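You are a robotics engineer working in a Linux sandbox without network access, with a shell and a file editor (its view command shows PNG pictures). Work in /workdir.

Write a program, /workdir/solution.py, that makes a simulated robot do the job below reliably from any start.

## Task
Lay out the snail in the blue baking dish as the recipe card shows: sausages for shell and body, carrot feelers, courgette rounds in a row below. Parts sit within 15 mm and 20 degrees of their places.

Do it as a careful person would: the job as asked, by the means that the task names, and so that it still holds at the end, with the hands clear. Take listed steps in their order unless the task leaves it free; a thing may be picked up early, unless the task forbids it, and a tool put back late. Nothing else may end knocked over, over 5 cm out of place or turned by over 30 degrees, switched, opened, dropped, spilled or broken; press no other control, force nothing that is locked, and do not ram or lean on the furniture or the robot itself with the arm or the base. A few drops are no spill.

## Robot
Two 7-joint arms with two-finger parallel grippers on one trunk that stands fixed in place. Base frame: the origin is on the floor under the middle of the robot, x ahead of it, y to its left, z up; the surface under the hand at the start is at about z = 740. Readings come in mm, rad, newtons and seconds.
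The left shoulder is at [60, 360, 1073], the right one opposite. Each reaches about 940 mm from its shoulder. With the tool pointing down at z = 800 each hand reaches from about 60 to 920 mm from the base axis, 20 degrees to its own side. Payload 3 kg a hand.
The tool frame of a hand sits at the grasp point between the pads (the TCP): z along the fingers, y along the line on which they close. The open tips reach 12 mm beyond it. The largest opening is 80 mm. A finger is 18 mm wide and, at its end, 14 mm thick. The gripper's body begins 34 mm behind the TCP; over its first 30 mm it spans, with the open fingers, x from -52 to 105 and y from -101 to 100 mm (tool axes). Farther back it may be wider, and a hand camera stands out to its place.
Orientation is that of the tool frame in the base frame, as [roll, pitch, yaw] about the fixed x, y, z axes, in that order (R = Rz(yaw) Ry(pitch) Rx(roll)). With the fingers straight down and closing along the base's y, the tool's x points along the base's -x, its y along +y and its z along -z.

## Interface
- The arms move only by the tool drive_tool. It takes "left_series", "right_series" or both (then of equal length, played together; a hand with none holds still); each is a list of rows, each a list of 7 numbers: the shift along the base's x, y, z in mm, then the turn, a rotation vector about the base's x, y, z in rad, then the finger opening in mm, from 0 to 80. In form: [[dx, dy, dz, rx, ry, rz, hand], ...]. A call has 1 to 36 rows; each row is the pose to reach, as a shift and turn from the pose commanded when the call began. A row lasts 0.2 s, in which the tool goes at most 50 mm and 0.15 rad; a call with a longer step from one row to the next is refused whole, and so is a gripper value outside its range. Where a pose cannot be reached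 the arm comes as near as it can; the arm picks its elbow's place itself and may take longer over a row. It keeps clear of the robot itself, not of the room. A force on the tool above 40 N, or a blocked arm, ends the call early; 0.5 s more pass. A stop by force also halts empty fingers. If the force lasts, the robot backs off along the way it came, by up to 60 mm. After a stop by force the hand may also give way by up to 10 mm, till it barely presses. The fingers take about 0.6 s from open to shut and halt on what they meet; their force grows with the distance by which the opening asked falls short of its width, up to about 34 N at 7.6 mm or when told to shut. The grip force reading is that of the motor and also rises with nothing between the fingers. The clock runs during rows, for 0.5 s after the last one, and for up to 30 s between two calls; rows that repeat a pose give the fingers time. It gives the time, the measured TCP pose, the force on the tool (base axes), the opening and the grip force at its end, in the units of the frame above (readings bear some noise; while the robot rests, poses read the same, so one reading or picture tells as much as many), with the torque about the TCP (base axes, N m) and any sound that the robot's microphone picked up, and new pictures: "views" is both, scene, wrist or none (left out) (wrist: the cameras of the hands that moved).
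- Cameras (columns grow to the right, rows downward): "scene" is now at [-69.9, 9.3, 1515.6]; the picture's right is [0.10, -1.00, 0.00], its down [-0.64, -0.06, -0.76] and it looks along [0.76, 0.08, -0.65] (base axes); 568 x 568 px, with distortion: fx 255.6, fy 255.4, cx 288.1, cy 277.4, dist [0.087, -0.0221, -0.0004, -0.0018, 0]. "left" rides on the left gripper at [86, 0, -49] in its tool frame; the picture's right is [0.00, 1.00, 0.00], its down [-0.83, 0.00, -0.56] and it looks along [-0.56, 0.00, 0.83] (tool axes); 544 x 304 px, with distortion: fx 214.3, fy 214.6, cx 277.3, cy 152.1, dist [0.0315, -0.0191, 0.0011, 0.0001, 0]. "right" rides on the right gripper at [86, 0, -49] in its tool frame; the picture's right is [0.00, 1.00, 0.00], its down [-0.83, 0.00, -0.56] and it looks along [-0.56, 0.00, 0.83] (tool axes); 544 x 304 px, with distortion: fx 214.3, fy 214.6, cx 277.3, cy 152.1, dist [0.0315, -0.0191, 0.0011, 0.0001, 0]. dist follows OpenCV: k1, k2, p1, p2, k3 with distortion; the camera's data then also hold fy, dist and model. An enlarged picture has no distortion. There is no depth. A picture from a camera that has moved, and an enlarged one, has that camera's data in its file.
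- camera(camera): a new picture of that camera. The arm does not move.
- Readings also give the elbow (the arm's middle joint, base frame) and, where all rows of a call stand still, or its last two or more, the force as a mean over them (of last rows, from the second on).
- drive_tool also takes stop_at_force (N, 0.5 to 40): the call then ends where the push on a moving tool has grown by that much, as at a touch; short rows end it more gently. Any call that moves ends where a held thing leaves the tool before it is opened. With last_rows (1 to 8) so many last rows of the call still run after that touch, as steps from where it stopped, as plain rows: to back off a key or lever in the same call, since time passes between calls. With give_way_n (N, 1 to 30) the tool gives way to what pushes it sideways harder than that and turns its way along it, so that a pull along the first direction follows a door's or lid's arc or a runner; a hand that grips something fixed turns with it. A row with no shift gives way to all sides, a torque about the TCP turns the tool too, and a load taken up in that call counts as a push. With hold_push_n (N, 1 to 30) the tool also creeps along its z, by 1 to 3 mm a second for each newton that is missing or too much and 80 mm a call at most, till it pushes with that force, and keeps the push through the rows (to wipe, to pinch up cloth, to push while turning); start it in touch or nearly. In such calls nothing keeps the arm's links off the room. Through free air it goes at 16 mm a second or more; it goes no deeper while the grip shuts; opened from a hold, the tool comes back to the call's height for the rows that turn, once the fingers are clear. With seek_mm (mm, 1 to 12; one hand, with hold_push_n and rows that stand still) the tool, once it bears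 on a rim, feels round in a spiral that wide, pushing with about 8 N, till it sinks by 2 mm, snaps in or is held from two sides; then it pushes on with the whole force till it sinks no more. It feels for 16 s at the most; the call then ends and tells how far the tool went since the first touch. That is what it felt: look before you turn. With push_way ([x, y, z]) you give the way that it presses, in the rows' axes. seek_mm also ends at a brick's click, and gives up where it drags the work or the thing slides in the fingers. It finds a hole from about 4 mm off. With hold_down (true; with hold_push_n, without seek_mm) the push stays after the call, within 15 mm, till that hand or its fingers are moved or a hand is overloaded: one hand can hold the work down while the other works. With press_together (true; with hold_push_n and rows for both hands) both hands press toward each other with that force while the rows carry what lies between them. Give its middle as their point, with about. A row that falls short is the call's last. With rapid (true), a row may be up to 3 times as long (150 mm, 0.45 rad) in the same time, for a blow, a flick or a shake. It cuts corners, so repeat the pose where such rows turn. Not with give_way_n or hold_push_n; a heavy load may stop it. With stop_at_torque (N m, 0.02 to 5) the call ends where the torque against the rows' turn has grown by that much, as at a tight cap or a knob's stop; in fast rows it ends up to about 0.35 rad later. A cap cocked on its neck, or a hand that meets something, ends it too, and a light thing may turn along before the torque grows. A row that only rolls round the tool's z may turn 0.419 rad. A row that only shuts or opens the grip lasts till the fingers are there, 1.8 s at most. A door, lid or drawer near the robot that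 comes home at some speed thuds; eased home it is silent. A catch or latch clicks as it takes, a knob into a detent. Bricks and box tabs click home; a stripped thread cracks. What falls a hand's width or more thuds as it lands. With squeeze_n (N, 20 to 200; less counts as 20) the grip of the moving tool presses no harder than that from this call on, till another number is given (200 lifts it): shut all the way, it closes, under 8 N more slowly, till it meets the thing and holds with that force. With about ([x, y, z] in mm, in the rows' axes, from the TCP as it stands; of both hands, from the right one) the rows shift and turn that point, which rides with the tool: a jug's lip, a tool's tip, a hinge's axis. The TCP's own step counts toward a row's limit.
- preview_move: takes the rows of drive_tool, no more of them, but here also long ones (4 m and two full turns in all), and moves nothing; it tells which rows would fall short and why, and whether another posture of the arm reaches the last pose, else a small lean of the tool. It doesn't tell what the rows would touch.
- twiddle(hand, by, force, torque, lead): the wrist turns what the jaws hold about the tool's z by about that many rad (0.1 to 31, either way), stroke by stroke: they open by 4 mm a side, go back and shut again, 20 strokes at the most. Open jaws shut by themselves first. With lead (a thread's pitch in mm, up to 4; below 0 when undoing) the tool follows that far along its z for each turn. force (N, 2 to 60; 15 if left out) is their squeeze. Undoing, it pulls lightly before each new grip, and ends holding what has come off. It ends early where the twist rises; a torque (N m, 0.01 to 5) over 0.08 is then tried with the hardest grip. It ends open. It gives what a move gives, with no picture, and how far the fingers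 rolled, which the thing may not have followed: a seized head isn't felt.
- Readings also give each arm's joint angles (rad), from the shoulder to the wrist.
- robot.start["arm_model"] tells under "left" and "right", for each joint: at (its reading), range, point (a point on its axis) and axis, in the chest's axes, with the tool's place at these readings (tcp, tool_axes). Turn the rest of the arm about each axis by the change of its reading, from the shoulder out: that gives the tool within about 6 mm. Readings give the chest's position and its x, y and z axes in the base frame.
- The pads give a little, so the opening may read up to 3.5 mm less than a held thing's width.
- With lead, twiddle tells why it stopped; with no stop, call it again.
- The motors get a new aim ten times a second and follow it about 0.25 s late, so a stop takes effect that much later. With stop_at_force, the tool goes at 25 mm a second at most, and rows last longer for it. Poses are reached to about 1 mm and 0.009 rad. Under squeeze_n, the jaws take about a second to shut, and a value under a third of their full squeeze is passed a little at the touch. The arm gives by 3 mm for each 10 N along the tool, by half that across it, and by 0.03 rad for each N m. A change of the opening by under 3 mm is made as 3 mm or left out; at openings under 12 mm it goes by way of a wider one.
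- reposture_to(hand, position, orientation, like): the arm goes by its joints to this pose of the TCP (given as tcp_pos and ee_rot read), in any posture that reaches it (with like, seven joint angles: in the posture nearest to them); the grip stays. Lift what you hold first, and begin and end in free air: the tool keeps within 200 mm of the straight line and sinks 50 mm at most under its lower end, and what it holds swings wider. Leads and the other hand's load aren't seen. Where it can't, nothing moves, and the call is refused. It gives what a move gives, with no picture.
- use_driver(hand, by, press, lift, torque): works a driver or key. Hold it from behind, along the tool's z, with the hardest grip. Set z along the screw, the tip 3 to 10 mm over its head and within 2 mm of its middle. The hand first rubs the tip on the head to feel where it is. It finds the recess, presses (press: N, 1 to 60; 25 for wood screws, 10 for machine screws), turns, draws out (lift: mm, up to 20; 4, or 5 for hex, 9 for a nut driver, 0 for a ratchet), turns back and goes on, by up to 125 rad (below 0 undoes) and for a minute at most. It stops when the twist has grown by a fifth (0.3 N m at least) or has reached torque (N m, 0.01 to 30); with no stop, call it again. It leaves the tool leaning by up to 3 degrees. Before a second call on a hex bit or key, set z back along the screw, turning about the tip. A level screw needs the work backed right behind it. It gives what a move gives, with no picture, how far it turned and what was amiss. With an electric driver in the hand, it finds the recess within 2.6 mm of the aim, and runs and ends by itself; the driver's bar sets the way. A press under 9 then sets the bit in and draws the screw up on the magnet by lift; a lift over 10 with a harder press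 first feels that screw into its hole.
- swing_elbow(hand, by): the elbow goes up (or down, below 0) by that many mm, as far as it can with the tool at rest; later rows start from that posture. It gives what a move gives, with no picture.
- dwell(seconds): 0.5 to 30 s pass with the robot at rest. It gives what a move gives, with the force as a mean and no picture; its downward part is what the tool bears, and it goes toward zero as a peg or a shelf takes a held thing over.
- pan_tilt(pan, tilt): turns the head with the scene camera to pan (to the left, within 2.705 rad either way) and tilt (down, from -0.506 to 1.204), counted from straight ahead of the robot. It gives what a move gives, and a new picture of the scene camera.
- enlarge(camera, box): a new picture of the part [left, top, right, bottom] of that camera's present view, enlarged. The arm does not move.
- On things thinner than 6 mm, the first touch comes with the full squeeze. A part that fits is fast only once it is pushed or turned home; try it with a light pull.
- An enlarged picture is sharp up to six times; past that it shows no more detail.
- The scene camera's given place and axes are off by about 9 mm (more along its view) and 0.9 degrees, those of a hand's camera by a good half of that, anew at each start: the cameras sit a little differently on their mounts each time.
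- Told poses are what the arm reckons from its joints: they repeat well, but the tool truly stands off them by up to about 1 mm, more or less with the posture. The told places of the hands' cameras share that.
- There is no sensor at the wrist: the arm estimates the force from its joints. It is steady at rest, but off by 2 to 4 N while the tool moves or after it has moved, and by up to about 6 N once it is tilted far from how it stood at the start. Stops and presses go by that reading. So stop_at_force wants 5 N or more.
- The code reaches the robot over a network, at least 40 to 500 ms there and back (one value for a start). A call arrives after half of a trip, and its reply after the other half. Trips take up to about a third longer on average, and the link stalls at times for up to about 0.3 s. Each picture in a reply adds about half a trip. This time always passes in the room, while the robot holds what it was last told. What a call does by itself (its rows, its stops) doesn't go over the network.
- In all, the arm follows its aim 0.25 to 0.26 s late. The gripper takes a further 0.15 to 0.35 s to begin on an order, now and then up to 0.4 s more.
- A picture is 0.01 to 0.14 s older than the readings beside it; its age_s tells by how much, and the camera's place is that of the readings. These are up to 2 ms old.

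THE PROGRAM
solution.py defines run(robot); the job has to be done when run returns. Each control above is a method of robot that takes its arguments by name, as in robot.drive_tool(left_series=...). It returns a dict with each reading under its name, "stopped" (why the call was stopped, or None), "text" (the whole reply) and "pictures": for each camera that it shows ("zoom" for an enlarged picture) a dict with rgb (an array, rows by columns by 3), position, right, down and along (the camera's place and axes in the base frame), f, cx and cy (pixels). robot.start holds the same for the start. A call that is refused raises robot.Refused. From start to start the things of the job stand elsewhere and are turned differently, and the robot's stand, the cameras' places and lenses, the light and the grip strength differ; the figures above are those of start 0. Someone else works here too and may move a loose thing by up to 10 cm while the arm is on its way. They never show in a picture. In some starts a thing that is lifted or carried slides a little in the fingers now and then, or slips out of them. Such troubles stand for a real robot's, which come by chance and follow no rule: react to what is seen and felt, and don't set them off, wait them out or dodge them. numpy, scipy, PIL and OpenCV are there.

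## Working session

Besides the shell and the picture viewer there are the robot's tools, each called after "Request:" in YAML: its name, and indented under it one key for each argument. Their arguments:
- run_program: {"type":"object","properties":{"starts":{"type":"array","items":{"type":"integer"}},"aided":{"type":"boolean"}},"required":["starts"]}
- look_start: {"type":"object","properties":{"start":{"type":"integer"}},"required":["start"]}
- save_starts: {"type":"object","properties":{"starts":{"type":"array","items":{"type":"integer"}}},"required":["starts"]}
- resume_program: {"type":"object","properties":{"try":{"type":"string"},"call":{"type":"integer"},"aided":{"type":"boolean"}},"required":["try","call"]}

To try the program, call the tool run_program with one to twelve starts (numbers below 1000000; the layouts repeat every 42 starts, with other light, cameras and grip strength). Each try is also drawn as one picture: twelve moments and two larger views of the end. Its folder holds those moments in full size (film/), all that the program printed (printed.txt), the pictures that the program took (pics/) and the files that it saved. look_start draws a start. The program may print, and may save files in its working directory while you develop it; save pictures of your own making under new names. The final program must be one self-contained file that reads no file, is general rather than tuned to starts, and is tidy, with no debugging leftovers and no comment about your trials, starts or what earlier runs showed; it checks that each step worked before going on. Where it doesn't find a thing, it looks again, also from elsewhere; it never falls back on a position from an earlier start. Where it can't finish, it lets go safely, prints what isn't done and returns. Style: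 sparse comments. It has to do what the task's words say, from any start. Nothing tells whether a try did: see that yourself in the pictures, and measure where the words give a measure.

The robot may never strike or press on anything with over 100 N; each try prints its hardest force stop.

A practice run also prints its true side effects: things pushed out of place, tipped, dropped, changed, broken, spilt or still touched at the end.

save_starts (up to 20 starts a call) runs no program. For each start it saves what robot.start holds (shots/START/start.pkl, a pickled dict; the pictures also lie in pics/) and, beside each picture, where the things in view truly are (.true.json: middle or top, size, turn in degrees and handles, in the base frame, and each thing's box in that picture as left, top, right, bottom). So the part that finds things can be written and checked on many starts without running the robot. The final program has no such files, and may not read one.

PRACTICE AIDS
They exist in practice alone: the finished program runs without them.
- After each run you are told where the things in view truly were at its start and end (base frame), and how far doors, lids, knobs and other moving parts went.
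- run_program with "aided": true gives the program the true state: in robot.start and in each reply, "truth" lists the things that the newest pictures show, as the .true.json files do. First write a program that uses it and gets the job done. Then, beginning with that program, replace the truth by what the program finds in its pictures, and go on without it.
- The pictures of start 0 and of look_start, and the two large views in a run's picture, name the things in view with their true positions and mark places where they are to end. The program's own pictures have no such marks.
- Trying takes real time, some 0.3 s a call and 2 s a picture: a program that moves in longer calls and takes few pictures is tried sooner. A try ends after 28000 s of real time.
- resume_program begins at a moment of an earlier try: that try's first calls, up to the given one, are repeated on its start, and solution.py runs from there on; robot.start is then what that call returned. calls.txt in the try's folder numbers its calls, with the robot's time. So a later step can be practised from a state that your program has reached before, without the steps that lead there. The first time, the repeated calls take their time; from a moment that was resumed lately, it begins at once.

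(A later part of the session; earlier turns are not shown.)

```bash
cd /workdir && cat src/c_arm.py src/d_plan.py src/collect.py src/z_dev.py
```

```text
# ---------------------------------------------------------------- arms

class Mishap(Exception):
    """A step went wrong; the job looks again and retries."""


def tool_frame(yaw, lean=(0, 0, 0)):
    return rot(lean) @ rot_z(yaw) @ DOWN


def carried(points, p, R):
    """Points of the tool frame, in the base frame for each of the tool's poses."""
    return points @ inverse(R) + p[..., None, :]


class Arm:
    def __init__(self, robot, name, side):
        self.robot, self.name, self.side, self.camera = robot, name, side, Camera()
        self.shoulder = np.array(robot.start["chest position"]) + (60, 360 * side, 0)
        self.rest = np.array([480.0, 560.0 * side, 1020.0])
        self.read(robot.start)
        self.aim_p, self.aim_R, self.grip = self.p, self.R, 80.0
        self.load, self.view = None, None

    def read(self, reply):
        self.p = np.array(reply[self.name + "_tcp_pos"], float)
        self.R = Rotation.from_euler("xyz", reply[self.name + "_ee_rot"]).as_matrix()
        self.opening = float(reply[self.name + "_opening"])

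    def angles(self, p, R):
        """The tool's lean, its yaw, and how far that is from the middle of the wrist's range."""
        lean, way = swing(-UP, R[..., 2]), p - self.shoulder
        level = rot(-lean) @ R
        middle = np.arctan2(way[..., 1], way[..., 0]) - 0.98 * self.side
        twist = wrap(np.arctan2(-level[..., 1, 0], -level[..., 0, 0]) - middle)
        return lean, middle + twist, twist

    def slack(self, p, R):
        """How far a pose is inside the limits of the arm's stretch and of the wrist's roll."""
        way = p - 207 * R[..., 2] - self.shoulder
        stretch = np.hypot(dot(way, R[..., 2]), norm(np.cross(way, R[..., 2])) - 88)
        return np.minimum(719.4 - stretch, 150 * (2.58 - abs(self.angles(p, R)[2])))

    def path(self, *poses):
        """Rows, as places and orientations, on straight lines from the first pose through the others."""
        keys = [np.r_[p, np.hstack(self.angles(p, R)[:2])] for p, R in poses]
        rows = [keys[0][None]]
        for a, b in zip(keys, keys[1:]):
            count = max(norm(b[:3] - a[:3]) / 34, (norm(b[3:6] - a[3:6]) + abs(b[6] - a[6])) / 0.11)
            rows.append(np.linspace(a, b, int(count + 0.99) + 1)[1:])
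        rows = np.vstack(rows)
        return rows[:, :3], tool_frame(rows[:, 6], rows[:, 3:6])

    def follow(self, places, frames, look=False, **options):
        """Drive through the rows; gives the reason of an early stop, or None."""
        rows = list(zip(places, frames))
        rows = rows[1:] + rows[-1:]
        while rows:
            base_p = self.aim_p + 0.3 * (self.p - self.aim_p)
            base_R = rot(0.3 * rotvec(self.R @ self.aim_R.T)) @ self.aim_R
            series = []
            while rows and len(series) < 36 and not (series and norm(np.array(series[-1][3:6])) > 2.3):
                self.aim_p, self.aim_R = rows.pop(0)
                series.append(np.r_[self.aim_p - base_p, rotvec(self.aim_R @ base_R.T), self.grip].tolist())
            views = "wrist" if look and not rows else "none"
            reply = self.robot.drive_tool(**{self.name + "_series": series}, views=views, **options)
            self.read(reply)
            if reply["stopped"] or not self.at(self.aim_p, self.aim_R):
                self.aim_p, self.aim_R = self.p, self.R
                return reply["stopped"] or "it fell short"
        if look:
            self.see(reply)
        return None

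    def see(self, reply=None):
        if self.name not in (reply or {}).get("pictures", {}):
            reply = self.robot.camera(camera=self.name)
        self.view = View(reply["pictures"][self.name], self.camera, (self.p, self.R, self.opening))
        return self.view

    def move(self, *poses, **options):
        return self.follow(*self.path((self.aim_p, self.aim_R), *poses), **options)

        self.grip = float(np.clip(opening, 0, 80))
        for _ in range(3):
            before = self.opening
            self.move(squeeze_n=20)
            if abs(self.opening - self.grip) < 2 or abs(self.opening - before) < 0.5 or not self.grip:
                break

    def at(self, p, R):
        return norm(self.p - p) < 7 and norm(rotvec(self.R @ R.T)) < 0.07

    def outline(self):
        """Points on the hand and on what it holds, in the tool frame."""
        load = [self.load.world(self.load.shape.skin)] if self.load else []
        return np.vstack([HAND_POINTS, finger_points(max(self.grip, self.opening)), *load])

    def travel(self, world, p, R, look=False):
        """Go to the pose above the dish's rim and clear of the card."""
        outline, routes = self.outline(), []

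        def lifted(places, frames):
            lowest = carried(outline, places, frames)[..., 2].min(-1)
            return places + np.multiply.outer(np.maximum(RIM_Z + 12 - lowest, 0), UP), frames

        start, end = lifted(self.aim_p, self.aim_R), lifted(p, R)
        for pull in (0, 40, 90, 150, 220):
            vias = [(q - (pull, 0, 0), frame) for q, frame in (start, end)]
            legs = self.path((self.aim_p, self.aim_R), start), lifted(*self.path(start, *vias, end)), self.path(end, (p, R))
            places, frames = (np.concatenate([leg[k][i > 0:] for i, leg in enumerate(legs)]) for k in (0, 1))
            room = world.card_distance(carried(outline, places, frames)).min(-1)
            margin = min(room.min() - min(room[0], room[-1], 20), self.slack(places, frames)[1:].min(initial=0))
            routes.append((min(margin, -1), places, frames))
            if margin >= -1:
                break
        stop = self.follow(*max(routes, key=lambda route: route[0])[1:], look=look)
        if stop:
            raise Mishap(f"the {self.name} hand didn't get there: {stop}")

    def look(self, world, p, turn=0.0, lean=0.0):
        """A view from that place or a nearer one; turn and outward lean count from the way from the shoulder."""
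        way = unit((p - self.shoulder) * (1, 1, 0))
        R = tool_frame(np.arctan2(way[1], way[0]) + self.side * turn, lean * np.cross(way, UP))
        for p in p - np.arange(0, 400, 10)[:, None] * way:
            if self.slack(p, R) > 15 and world.card_distance(carried(self.outline(), p, R)).min() > 20:
                break
        self.travel(world, p, R, look=True)
        return self.view


# ---------------------------------------------------------------- planning

BARRED = 1e3
RELEASE = 4.0


class Options:
    """Candidates, as named arrays of one length."""

    def __init__(self, **fields):
        vars(self).update(fields)

    def __getitem__(self, index):
        return Options(**{name: value[index] for name, value in vars(self).items()})

    def best(self, count=None):
        order = np.argsort(self.cost, kind="stable")
        return self[order[self.cost[order] < BARRED][:count]]


def product(*lists):
    return [grid.ravel() for grid in np.meshgrid(*lists, indexing="ij")]


def cramp(room, comfort, least, scale):
    """A cost that grows as the room falls under what is comfortable, and bars less than the least."""
    return (np.maximum(comfort - room, 0) / scale) ** 2 + 3 * BARRED * (room < least)


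def headroom(world, points):
    return (points[..., 2] - world.level(points)).min(-1)


def finger_cost(world, p, R, opening, skip, least=1.2):
    points = carried(finger_points(opening), p, R)
    return (cramp(world.distance(points + 3 * UP, skip).min(-1), 5.0, least, 2.0)
            + cramp(headroom(world, points), 1.8, 0.6, 1.5))


def hand_cost(world, p, R, skip=None):
    return cramp(world.distance(carried(HAND_POINTS, p, R), skip).min(-1), 12, 4, 7)


def arm_cost(arm, p, R):
    return cramp(arm.slack(p, R), 25, 5, 18) + 2.5 * np.arccos(np.minimum(-R[..., 2, 2], 1)) ** 2


def grasps(world, part):
    """Tool poses that grip the part, with the part's pose in the tool frame (held_p, held_R)."""
    centre, along, cost = part.shape.grips()
    i, roll = product(np.arange(len(cost)), np.radians([0, -6, 6, -12, 12]))
    centre, along, cost = centre[i], along[i], cost[i] + 8 * roll ** 2
    tangent, face = along @ part.R.T, np.cross(UP, along) @ part.R.T
    y = turned(rot(roll[:, None] * tangent), unit(np.cross(UP, tangent)))
    low, high = part.shape.extent(centre, along, y @ part.R)
    centre, width = part.world(centre) + (low + high)[:, None] / 2 * y, high - low
    tube = isinstance(part.shape, Tube)
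    settling = swing(facing(face, y), y) * (not tube)
    cost = cost + 8 * norm(settling) ** 2 + BARRED * (norm(settling) > np.where(width < 25, 0.8, 0.3))
    settled = rot(settling) @ part.R

    i, pitch = product(np.flatnonzero(cost < BARRED), np.radians(np.arange(-42, 43, 7)))
    z = turned(rot(pitch[:, None] * y[i]), unit(y[i] * y[i, 2:] - UP))
    R = np.stack([np.cross(y[i], z), y[i], z], -1)
    depth, gap = product([6.5, 4.5, 3, 1.5, 0, -1.5], [7, 4.5, 2.5])
    p = centre[i, None] + (depth - TIP)[:, None] * z[:, None]
    opening, slant = width[i, None] + 2 * gap, abs(dot(z, tangent[i]))[:, None]
    bite = depth * np.sqrt(1 - slant ** 2) + 5 * slant if tube else depth + 2.5 + 0 * slant
    cost = (cost[i, None] + cramp(bite, 6.5, 1, 3.2) + cramp(gap, 7, 0, 4)
            + finger_cost(world, p, R[:, None], opening, part))
    pick = np.arange(len(i)), cost.argmin(1)
    found = Options(p=p[pick], R=R, opening=opening[pick], cost=cost[pick], width=width[i], settled=settled[i],
                    along=along[i]).best()
    found = found[np.tile(np.arange(len(found.cost)), 2)]
    found.R[:len(found.cost) // 2] *= (-1, -1, 1)
    found.cost = found.cost + hand_cost(world, found.p, found.R)
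    found.held_p, found.held_R = turned(inverse(found.R), part.p - found.p), inverse(found.R) @ found.settled
    return found.best()


def resting(world, shape, p, R, held_p, held_R, opening):
    """The tool's places lifted or lowered till the part, or else a fingertip, is down; and the fall that is left."""
    part = headroom(world, carried(shape.skin[::2], p + turned(R, held_p), R @ held_R))
    down = np.minimum(part, headroom(world, carried(finger_points(opening), p, R)) - 1.0)
    return p - down[..., None] * UP, part - down


def layings(world, arm, part, goal, options, shifts, count):
    """The best tool poses (to_p, to_R) that lay the part at the goal, shifted a little where room is short."""
    i, turn = product(np.arange(len(options.cost)), np.arange(0, 6.28, PERIOD.get(part.kind, 7)))
    options = options[i]
    options.to_R = rot_z(turn) @ goal.R @ inverse(options.held_R)
    options.to_p = goal.p - turned(options.to_R, options.held_p)
    options.cost = options.cost + arm_cost(arm, options.to_p, options.to_R)
    options = options.best()
    keys = np.c_[options.to_R.reshape(-1, 9) * 14, (options.to_p - goal.p) / 2].round()
    options = options[np.sort(np.unique(keys, axis=0, return_index=True)[1])[:count]]
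    options.to_p, fall = resting(world, part.shape, options.to_p, options.to_R, options.held_p, options.held_R,
                                 options.width + RELEASE)
    options.cost = options.cost + cramp(-fall, -1, -7, 3) + hand_cost(world, options.to_p, options.to_R, part)
    options = options.best()
    skin = goal.world(part.shape.skin) + shifts[:, None]
    room = world.part_distance(skin, part).min(-1)
    cost = (finger_cost(world, options.to_p[:, None] + shifts, options.to_R[:, None], options.width[:, None] + RELEASE,
                        part, -1.5) + (norm(shifts) / 4.5) ** 2 + cramp(room, 3.5, -0.5, 2))
    options.to_p, options.cost = options.to_p + shifts[cost.argmin(1)], options.cost + cost.min(1)
    return options.best()


def disc(radius, step):
    x, y = product(*[np.arange(-radius, radius + 0.1, step)] * 2)
    points = np.stack([x, y, 0 * x], -1)
    return points[norm(points) < radius + step / 2]


def levelled(options, share=1.0):
    """Tool orientations at yaw 0 that close level and bring the gripped stretch of the part level, or partly so."""
    tangent = turned(options.held_R, options.along)
    pitch = wrap(2 * np.arctan2(tangent[:, 2], tangent[:, 0])) / 2
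    return DOWN @ rot(np.outer(share * pitch, (0, 1, 0)))


def relay_cost(part, options):
    """What it adds to a grasp's cost to set the part down on an open surface."""
    R = levelled(options)
    bottom = carried(part.shape.skin[::2], turned(R, options.held_p), R @ options.held_R)[..., 2].min(-1)
    hand, finger = ((points @ inverse(R))[..., 2].min(-1) - bottom for points in (HAND_POINTS, finger_points(20)))
    return cramp(hand, 14, 6, 7) + cramp(finger, 0, -6, 3) + 1.5 * np.arccos(-R[:, 2, 2]) ** 2


def relays(world, arm, part, grasp, taker, goal):
    """Tool poses that set the held part down in the open, where the taker's arm gets it easily."""
    x, y = product(np.arange(-140, 141, 20), np.arange(-400, 401, 20))
    spots = world.board.world(np.stack([x, y, 0 * x], -1))
    spots[:, 2] = world.level(spots) + part.shape.half_height
    spots = spots[world.distance(spots + 60 * UP) > 25]
    i, yaw, share = product(np.arange(len(spots)), np.arange(12) * np.pi / 6, [1.0, 0.5, 0.0])
    options = grasp[np.zeros(len(i), int)]
    R = options.to_R = rot_z(yaw) @ levelled(options, share)
    p = options.to_p = spots[i] - turned(R, options.held_p)
    slots = np.array([world.goal(slot).p for step in RECIPE for slot in step])
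    options.cost = (arm_cost(arm, p, R) + cramp(-norm((spots - taker.shoulder)[:, :2]), -740, -np.inf, 35)[i]
                    + cramp(world.part_distance(spots, part), 55, 12, 30)[i] + 0.002 * norm(p - arm.p)
                    + cramp(norm(spots[:, None] - slots).min(1), 50 if goal else 90, 0, 50 if goal else 30)[i]
                    + 0.1 * norm(rotvec(R @ arm.R.T)) + 3 * (1 - share) * norm(rotvec(levelled(options) @ DOWN)))
    options = options.best(2500)
    options.to_p, fall = resting(world, part.shape, options.to_p, options.to_R, options.held_p, options.held_R, grasp.width)
    p, R = options.to_p, options.to_R
    skin = carried(part.shape.skin[::2], p + turned(R, options.held_p), R @ options.held_R)
    edge = -rect_distance(world.board.local(skin), *world.board.shape.size).max(-1)
    wall = abs(rect_distance(world.dish.local(skin), *Dish.size)).min(-1) - 4
    room = np.minimum.reduce([world.part_distance(skin, part).min(-1), wall - 6, edge + 12])
    options.cost = (options.cost + cramp(room, 28, 4, 12) + BARRED * (edge < 0) + cramp(-fall, -1, -12, 3)
                    + hand_cost(world, p, R, part) + finger_cost(world, p, R, grasp.width + 14, part))
    return options.best()


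def pushed(part, contact, way, stroke):
    """Where a part ends that is pushed at the contact point."""
    p, R, lever = part.p, part.R, (contact - part.p) * (1, 1, 0)
    spread = (0.55 * norm(part.shape.skin).max()) ** 2
    for _ in range(5):
        step = (spread * way + lever * dot(lever, way)) / (spread + dot(lever, lever)) * stroke / 5
        turn = rot(np.cross(lever, step) / spread)
        p, R, lever = p + step, turn @ R, turn @ lever
    return part.moved(p, R)


def strokes(world, arm, part):
    """Level strokes of the shut fingers, from p to to_p, that meet the part squarely and touch nothing else."""
    aims, tips = part.world(np.unique(part.shape.grips()[0], axis=0)[::2]), finger_points(0)
    i, heading, yaw, lean, height = product(np.arange(len(aims)), np.arange(12) * np.pi / 6, np.arange(8) * np.pi / 4,
                                            [0, 0.2, 0.35, 0.5, 0.62], [BOARD_Z + 1.8, part.p[2] - 3.5])
    R = tool_frame(yaw, np.outer(lean, np.cross(unit((part.p - arm.shoulder) * (1, 1, 0)), UP)))
    p = aims[i] - TIP * R[..., 2]
    p[:, 2] = height - (tips @ inverse(R))[..., 2].min(-1)
    cost = arm_cost(arm, p, R) + cramp(aims[i, 2] + part.shape.half_height - height, 7, 3.4, 4)
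    options = Options(p=p, R=R, way=rot_z(world.board.yaw + heading)[..., 0], cost=cost).best()
    options.p = options.p - 50 * options.way
    for _ in range(8):
        points = carried(tips, options.p, options.R)
        gaps = part.distance(points)
        options.p = options.p + gaps.min(-1)[:, None] * options.way
    weights = np.exp(gaps.min(-1, keepdims=True) - gaps)
    options.contact = turned(inverse(points), weights) / weights.sum(-1, keepdims=True)
    slope = np.stack([part.distance(options.contact + e) - part.distance(options.contact - e) for e in np.eye(3)[:2]], -1)
    options.cost = options.cost + BARRED * ((abs(gaps.min(-1)) > 1) | (dot(unit(slope), options.way[:, :2]) > -0.72))
    options = options.best()
    i, stroke = product(np.arange(len(options.cost)), [12, 22, 34, 48])
    options = options[i]
    options.stroke, options.to_p = stroke, options.p + stroke[:, None] * options.way
    options.p = options.p - 6 * options.way
    for p in (options.p, (options.p + options.to_p) / 2, options.to_p):
        options.cost = options.cost + (hand_cost(world, p, options.R) + arm_cost(arm, p, options.R)
                                       + finger_cost(world, p, options.R, 0, part)) / 3
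    options = options.best()
    keys = np.c_[options.contact[:, :2] / 10, options.way * 10, options.stroke].round()
    return options[np.unique(keys, axis=0, return_index=True)[1]]


def nudges(world, arm, part):
    """Strokes that free the part for a grasp; their cost takes in that of the grasp."""
    options = strokes(world, arm, part)
    options.result = np.array([pushed(part, *row) for row in zip(options.contact, options.way, options.stroke)])
    centres, along, _ = part.shape.grips()
    low, high = part.shape.extent(centres, along, np.cross(UP, along))
    stroke_cost = options.cost + options.stroke / 40
    for k, result in enumerate(options.result):
        p, R = result.world(centres) + 9 * UP, tool_frame(result.yaw + np.arctan2(along[:, 1], along[:, 0]))
        way = (p - arm.shoulder) * (1, 1, 0)
        far = np.maximum(norm(way) - 800, 0) / (18 + 40 * abs(dot(unit(way), R[..., 0])))
        blocked = world.distance(result.world(part.shape.skin) + UP, part).min() < -2.5
        options.cost[k] = (0.3 * stroke_cost[k] + BARRED * (blocked or world.level(result.p) != world.level(part.p))
                           + (np.minimum(finger_cost(world, p, R, high - low + 10, part), 20) + far ** 2).min())
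    options.stroke_cost = stroke_cost
    options, part.known = options.best(16), False
    for k, result in enumerate(options.result):
        after = grasps(world, result)
        options.cost[k] = 0.3 * options.stroke_cost[k] + (after.cost + arm_cost(arm, after.p, after.R)).min(initial=50)
    part.known = True
    return options.best()


def run(robot):
    arms = [Arm(robot, "left", 1), Arm(robot, "right", -1)]
    for arm in arms:
        arm.move((arm.rest, DOWN))
    x, y, yaw = spot_dish(View(robot.camera(camera="scene")["pictures"]["scene"], Camera()))
    world = World(x, y, yaw)
    for arm in arms:
        s = arm.side
        for dx, dy, z, psi, lean in [(-60, 20, 930, 1.2, 0), (-70, 60, 1000, 0.3, 0), (-30, 130, 1000, -1.3, 0), (-200, 290, 960, 0, -0.2),
                                     (-10, 330, 930, 0, 0), (-50, 420, 930, -1.3, 0), (80, 370, 930, -2.8, 0.25)]:
            try:
                arm.look(world, world.board.world(np.array([dx, s * dy, z - 746.0])), psi, lean)
            except Mishap as e:
                print(e, arm.p); arm.see()
        arm.travel(world, arm.rest, DOWN)


# ---- dev recorder
import pickle as _pk


class _Rec:
    def __init__(s, robot):
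        s.r, s.start, s.Refused, s.log = robot, robot.start, robot.Refused, []
        s.keep("start", {}, robot.start)

    def keep(s, name, kw, rep):
        rep = dict(rep)
        rep["pictures"] = {k: dict(c, rgb=cv2.imencode(".png", c["rgb"])[1]) for k, c in (rep.get("pictures") or {}).items()}
        s.log.append((name, kw, rep))

    def __getattr__(s, name):
        def call(**kw):
            rep = getattr(s.r, name)(**kw)
            s.keep(name, kw, rep)
            return rep
        return call


_run = run


def run(robot):
    rec = _Rec(robot)
    try:
        _run(rec)
    finally:
        _pk.dump(rec.log, open("log.pkl", "wb"))
```

```bash
cd /workdir && cat rl.py m3.py vis.py t_perc.py t_plan.py t_nudge.py util.py; ls runs runs/011 | head -60
```

```text
import pickle,sys,cv2,numpy as np
def load(path):
    L=pickle.load(open(path,'rb'))
    for n,kw,rep in L:
        for k,c in rep['pictures'].items(): c['rgb']=cv2.imdecode(c['rgb'],cv2.IMREAD_COLOR)
    return L
if __name__=='__main__':
    np.set_printoptions(suppress=True,precision=2,linewidth=200)
    L=load(sys.argv[1]); a=int(sys.argv[2]) if len(sys.argv)>2 else 0; b=int(sys.argv[3]) if len(sys.argv)>3 else 9999
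    for i,(n,kw,rep) in list(enumerate(L))[a:b]:
        h='left' if 'left_series' in kw else 'right' if 'right_series' in kw else None
        if h:
            S=np.array(kw[h+'_series'])
            print(i,h,len(S),S[-1],{k:v for k,v in kw.items() if 'series' not in k and v!='none'},rep[h+'_tcp_pos'],rep[h+'_ee_rot'],rep[h+'_opening'],rep['stopped'] or '', *( [rep[h+'_joint angles']] if '-j' in sys.argv else []))
        else: print(i,n,kw)
import sys,numpy as np,cv2,rl
L=[(i,c['rgb'].copy()) for i,(n,kw,st) in enumerate(rl.load(sys.argv[1])) for k,c in st['pictures'].items() if k!='scene' and i>0]
a=int(sys.argv[2]) if len(sys.argv)>2 else 0; b=int(sys.argv[3]) if len(sys.argv)>3 else 9999
L=[cv2.putText(im,str(i),(4,16),0,0.6,(255,255,0),2) for i,im in L if a<=i<=b][:15]
while len(L)%3: L.append(L[0]*0)
cv2.imwrite('tmp/b.png',np.vstack([np.hstack(L[i:i+3]) for i in range(0,len(L),3)])[...,::-1])
from lib import *
def crop(w,v,c,bodies,colour=None,S=200,half=45):
    px=v.project(np.array(c,float)); sc=v.f[0]/((np.array(c)-v.p)@v.R[2]); k=S/(2*half*sc)
    M=np.array([[k,0,S/2-k*px[0]],[0,k,S/2-k*px[1]]])
    if colour:
        v.score(colour,np.array([c],float)); im=np.uint8(np.dstack([v.scores[colour]]*3)*255)
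    else: im=v.rgb
    im=cv2.warpAffine(im,M,(S,S),flags=cv2.INTER_CUBIC)
    for b in bodies:
        P,N,way,s=find_edges(w,b,v,3,b)
        if len(P):
            for q,x in zip(v.project(P)@M[:,:2].T+M[:,2],way): cv2.circle(im,tuple(int(a) for a in np.round(q)),1,(255,0,0) if np.isnan(x) else (0,255,0) if abs(x)<1.5 else (255,255,0),-1)
    return cv2.putText(im,str(getattr(v,'i','')),(2,12),0,.4,(0,255,255))
def save(rows,name='tmp/a.png'):
    n=max(map(len,rows)); cv2.imwrite(name,np.vstack([np.hstack(r+[r[0]*0]*(n-len(r))) for r in rows])[...,::-1])
import sys,pickle,time,util,rl,glob
from lib import *
np.set_printoptions(suppress=True,linewidth=200,precision=1)
def loadrun(path):
    cams={'left':Camera(),'right':Camera(),'scene':Camera()}; out=[]
    for i,(n,kw,st) in enumerate(rl.load(path)):
        for k,c in st['pictures'].items():
            if i==0: continue
            tool=None if k=='scene' else (np.array(st[k+'_tcp_pos']),Rotation.from_euler('xyz',st[k+'_ee_rot']).as_matrix(),st[k+'_opening'])
            v=View(c,cams[k],tool); v.i=i; v.name=k; out.append(v)
    return cams,out
def calib(path):
    cams,vs=loadrun(path)
    w=World(*spot_dish([v for v in vs if v.name=='scene'][0]))
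    hv=[v for v in vs if v.name!='scene'][:14]
    calibrate(w,hv)
    return w,cams,hv
def perceive(path):
    w,cams,hv=calib(path)
    detect(w,hv)
    refine(w,hv)
    return w,cams,hv
def kindof(t): return {'courgette':'round'}.get(t['name'].split()[0],t['name'].split()[0])
def compare(w,T):
    E=[];msg=[]
    for t in T:
        kind=kindof(t)
        c=[p for p in w.parts if p.kind==kind and p.known]
        if not c: msg.append(f'MISSING {kind} {t["centre"]}'); continue
        p=min(c,key=lambda p:norm(p.p-t['centre'])); d=p.p-t['centre']
        per=PERIOD.get(kind,2*np.pi); dy=0 if kind=='round' else np.degrees((p.yaw-np.radians(t['yaw'])+np.pi/2)%np.pi-np.pi/2)
        tt=t['tilt']; tt=0 if tt in (90,180) or (kind=='straight' and tt>30) else tt
        dt=np.degrees(p.tilt)-tt
        if norm(d)<8: E.append([*d,dy,dt])
        if norm(d)>2.2 or abs(dy)>4 or abs(dt)>6: msg.append(f"{kind} {t['centre']} d{d} dyaw{dy:.0f} tilt {np.degrees(p.tilt):.0f}/{t['tilt']} q{agreement(w,p,p.views)[0]:.2f}")
    return np.array(E),msg
def find(s): return [p for p in sorted(glob.glob(f'runs/*_start{s}/log.pkl')) if 11<=int(p[5:8])<=13][-1]
if __name__=='__main__':
    for s in map(int,sys.argv[1:]):
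        t0=time.time(); w,cams,hv=perceive(find(s))
        E,msg=compare(w,util.truth(s%42))
        print(s,w.dish.p[:2],f'{np.degrees(w.dish.yaw):.2f}',w.board.p[:2]-w.dish.p[:2],'n',sum(p.known for p in w.parts),'mean',E.mean(0),'sd',E.std(0),'minq',round(min(agreement(w,p,p.views)[0] for p in w.others()),2),f'{time.time()-t0:.0f}s')
        for m in msg: print('    ',m)
        for p in w.parts: p.views=[]
        pickle.dump(w,open(f'tmp/w{s}.pkl','wb'))
import sys,pickle,time
from lib import *
np.set_printoptions(suppress=True,linewidth=200,precision=1)
class FR: pass
def arms(s):
    r=FR(); r.start=pickle.load(open(f'shots/{s}/start.pkl','rb')); return [Arm(r,'left',1),Arm(r,'right',-1)]
if __name__=='__main__':
  for s in map(int,sys.argv[1:]):
    w=pickle.load(open(f'tmp/w{s}.pkl','rb')); A=arms(s); done=[]; out=[]; t0=time.time(); hard=[]
    for p in w.parts: p.shape=SHAPES[p.kind]
    for slot in [x for st in RECIPE for x in st]:
        goal=w.goal(slot); res=[]
        for part in sorted([p for p in w.parts if p.kind==slot[0] and p not in done],key=lambda p:p.tilt)[:1]:
            G=grasps(w,part)
            for arm in A:
                g=G[:]; g.cost=g.cost+arm_cost(arm,g.p,g.R); g=g.best()
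                if not len(g.cost): continue
                res.append((g.cost[0]+4,'R',g.cost[0],None))
                L=layings(w,arm,part,goal,g,disc(4,2),300)
                if len(L.cost): res.append((L.cost[0],arm.name[0],g.cost[0],L[0]))
        if not res: out.append(f'{slot[0][:2]}:XXX'); hard.append(f'NONE {part.kind} {part.p} yaw {np.degrees(part.yaw):.0f} tilt {np.degrees(part.tilt):.0f} rel {w.board.local(part.p)}'); d=0
        else:
            c,k,pc,L=min(res,key=lambda r:r[0]); out.append(f'{slot[0][:2]}:{k}{c:.1f}')
            if pc>3: hard.append(f'{pc:.1f} {part.kind} {part.p} yaw {np.degrees(part.yaw):.0f} tilt {np.degrees(part.tilt):.0f} rel {w.board.local(part.p)}')
            d=0 if L is None else (L.to_p+L.to_R@L.held_p-goal.p)*(1,1,0)
        part.p,part.R=goal.p+d,goal.R; done.append(part)
    print(s,' '.join(out),f'{time.time()-t0:.0f}s')
    for h in hard: print('     ',h)
from t_plan import *
for s,pos in [(7,(905,492)),(12,(857,269)),(13,(487,328)),(13,(862,-166)),(18,(533,319)),(18,(525,407)),(14,(476,384)),(1,(701,-320)),(7,(850,-72)),(7,(897,-92)),(17,(903,-311))]:
    w=pickle.load(open(f'tmp/w{s}.pkl','rb')); A=arms(s)
    for p in w.parts: p.shape=SHAPES[p.kind]
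    part=min(w.parts,key=lambda p:norm(p.p[:2]-pos)); arm=min(A,key=lambda a:norm(a.shoulder-part.p)); t0=time.time()
    G=grasps(w,part); c=(G.cost+arm_cost(arm,G.p,G.R)).min(initial=999)
    N=nudges(w,arm,part); print(s,part.kind,part.p,f'now {c:.1f}',f'{time.time()-t0:.0f}s',len(N.cost))
    for k in range(min(2,len(N.cost))):
        n=N[k]; print(f'    {n.cost:.1f}',n.contact-part.p,n.way,n.stroke,'p',n.p,'lean',f'{np.degrees(np.arccos(-n.R[2,2])):.0f}','->',n.result.p-part.p,f'{np.degrees(n.result.yaw-part.yaw):.0f}')
import json, numpy as np, cv2, pickle
def load(path):
    path=path.replace('.png','')
    c=json.load(open(path+'.json'))
    c['rgb']=cv2.imread(path+'.png')[...,::-1].copy()
    return c
def KD(c):
    K=np.array([[c['f'],0,c['cx']],[0,c.get('fy',c['f']),c['cy']],[0,0,1.]])
    return K,np.array(c.get('dist',[0]*5),float)
def Rm(c): return np.array([c['right'],c['down'],c['along']],float)
def proj(c,P):
    K,D=KD(c); q=(np.asarray(P,float).reshape(-1,3)-c['position'])@Rm(c).T
    return cv2.projectPoints(q,np.zeros(3),np.zeros(3),K,D)[0].reshape(-1,2)
def rays(c,uv):
    K,D=KD(c); n=cv2.undistortPoints(np.asarray(uv,float).reshape(-1,1,2),K,D).reshape(-1,2)
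    d=np.c_[n,np.ones(len(n))]@Rm(c); return d/np.linalg.norm(d,axis=1,keepdims=True)
def onz(c,uv,z):
    d=rays(c,uv); p=np.array(c['position']); return p+d*((z-p[2])/d[:,2:])
def truth(s):
    seen={}
    for c in ['scene','left','right']:
        for t in json.load(open(f'/workdir/shots/{s}/pics/000_{c}.true.json'))['things']:
            seen[(t['name'],tuple(t['centre']))]=t
    return list(seen.values())
runs:
002_start1
003_start0
003_start1
004_start0
005_start0
006_start0
007_start0
007_start1
007_start13
007_start17
007_start6
007_start7
008_start0
009_start0
010_start12
010_start7
011_start1
011_start12
011_start13
011_start7
012_start0
012_start2
012_start3
012_start4
012_start5
012_start6
012_start8
012_start9
013_start10
013_start11
013_start14
013_start15
013_start16
013_start17
013_start18
013_start19ls: cannot access 'runs/011': No such file or directory
```

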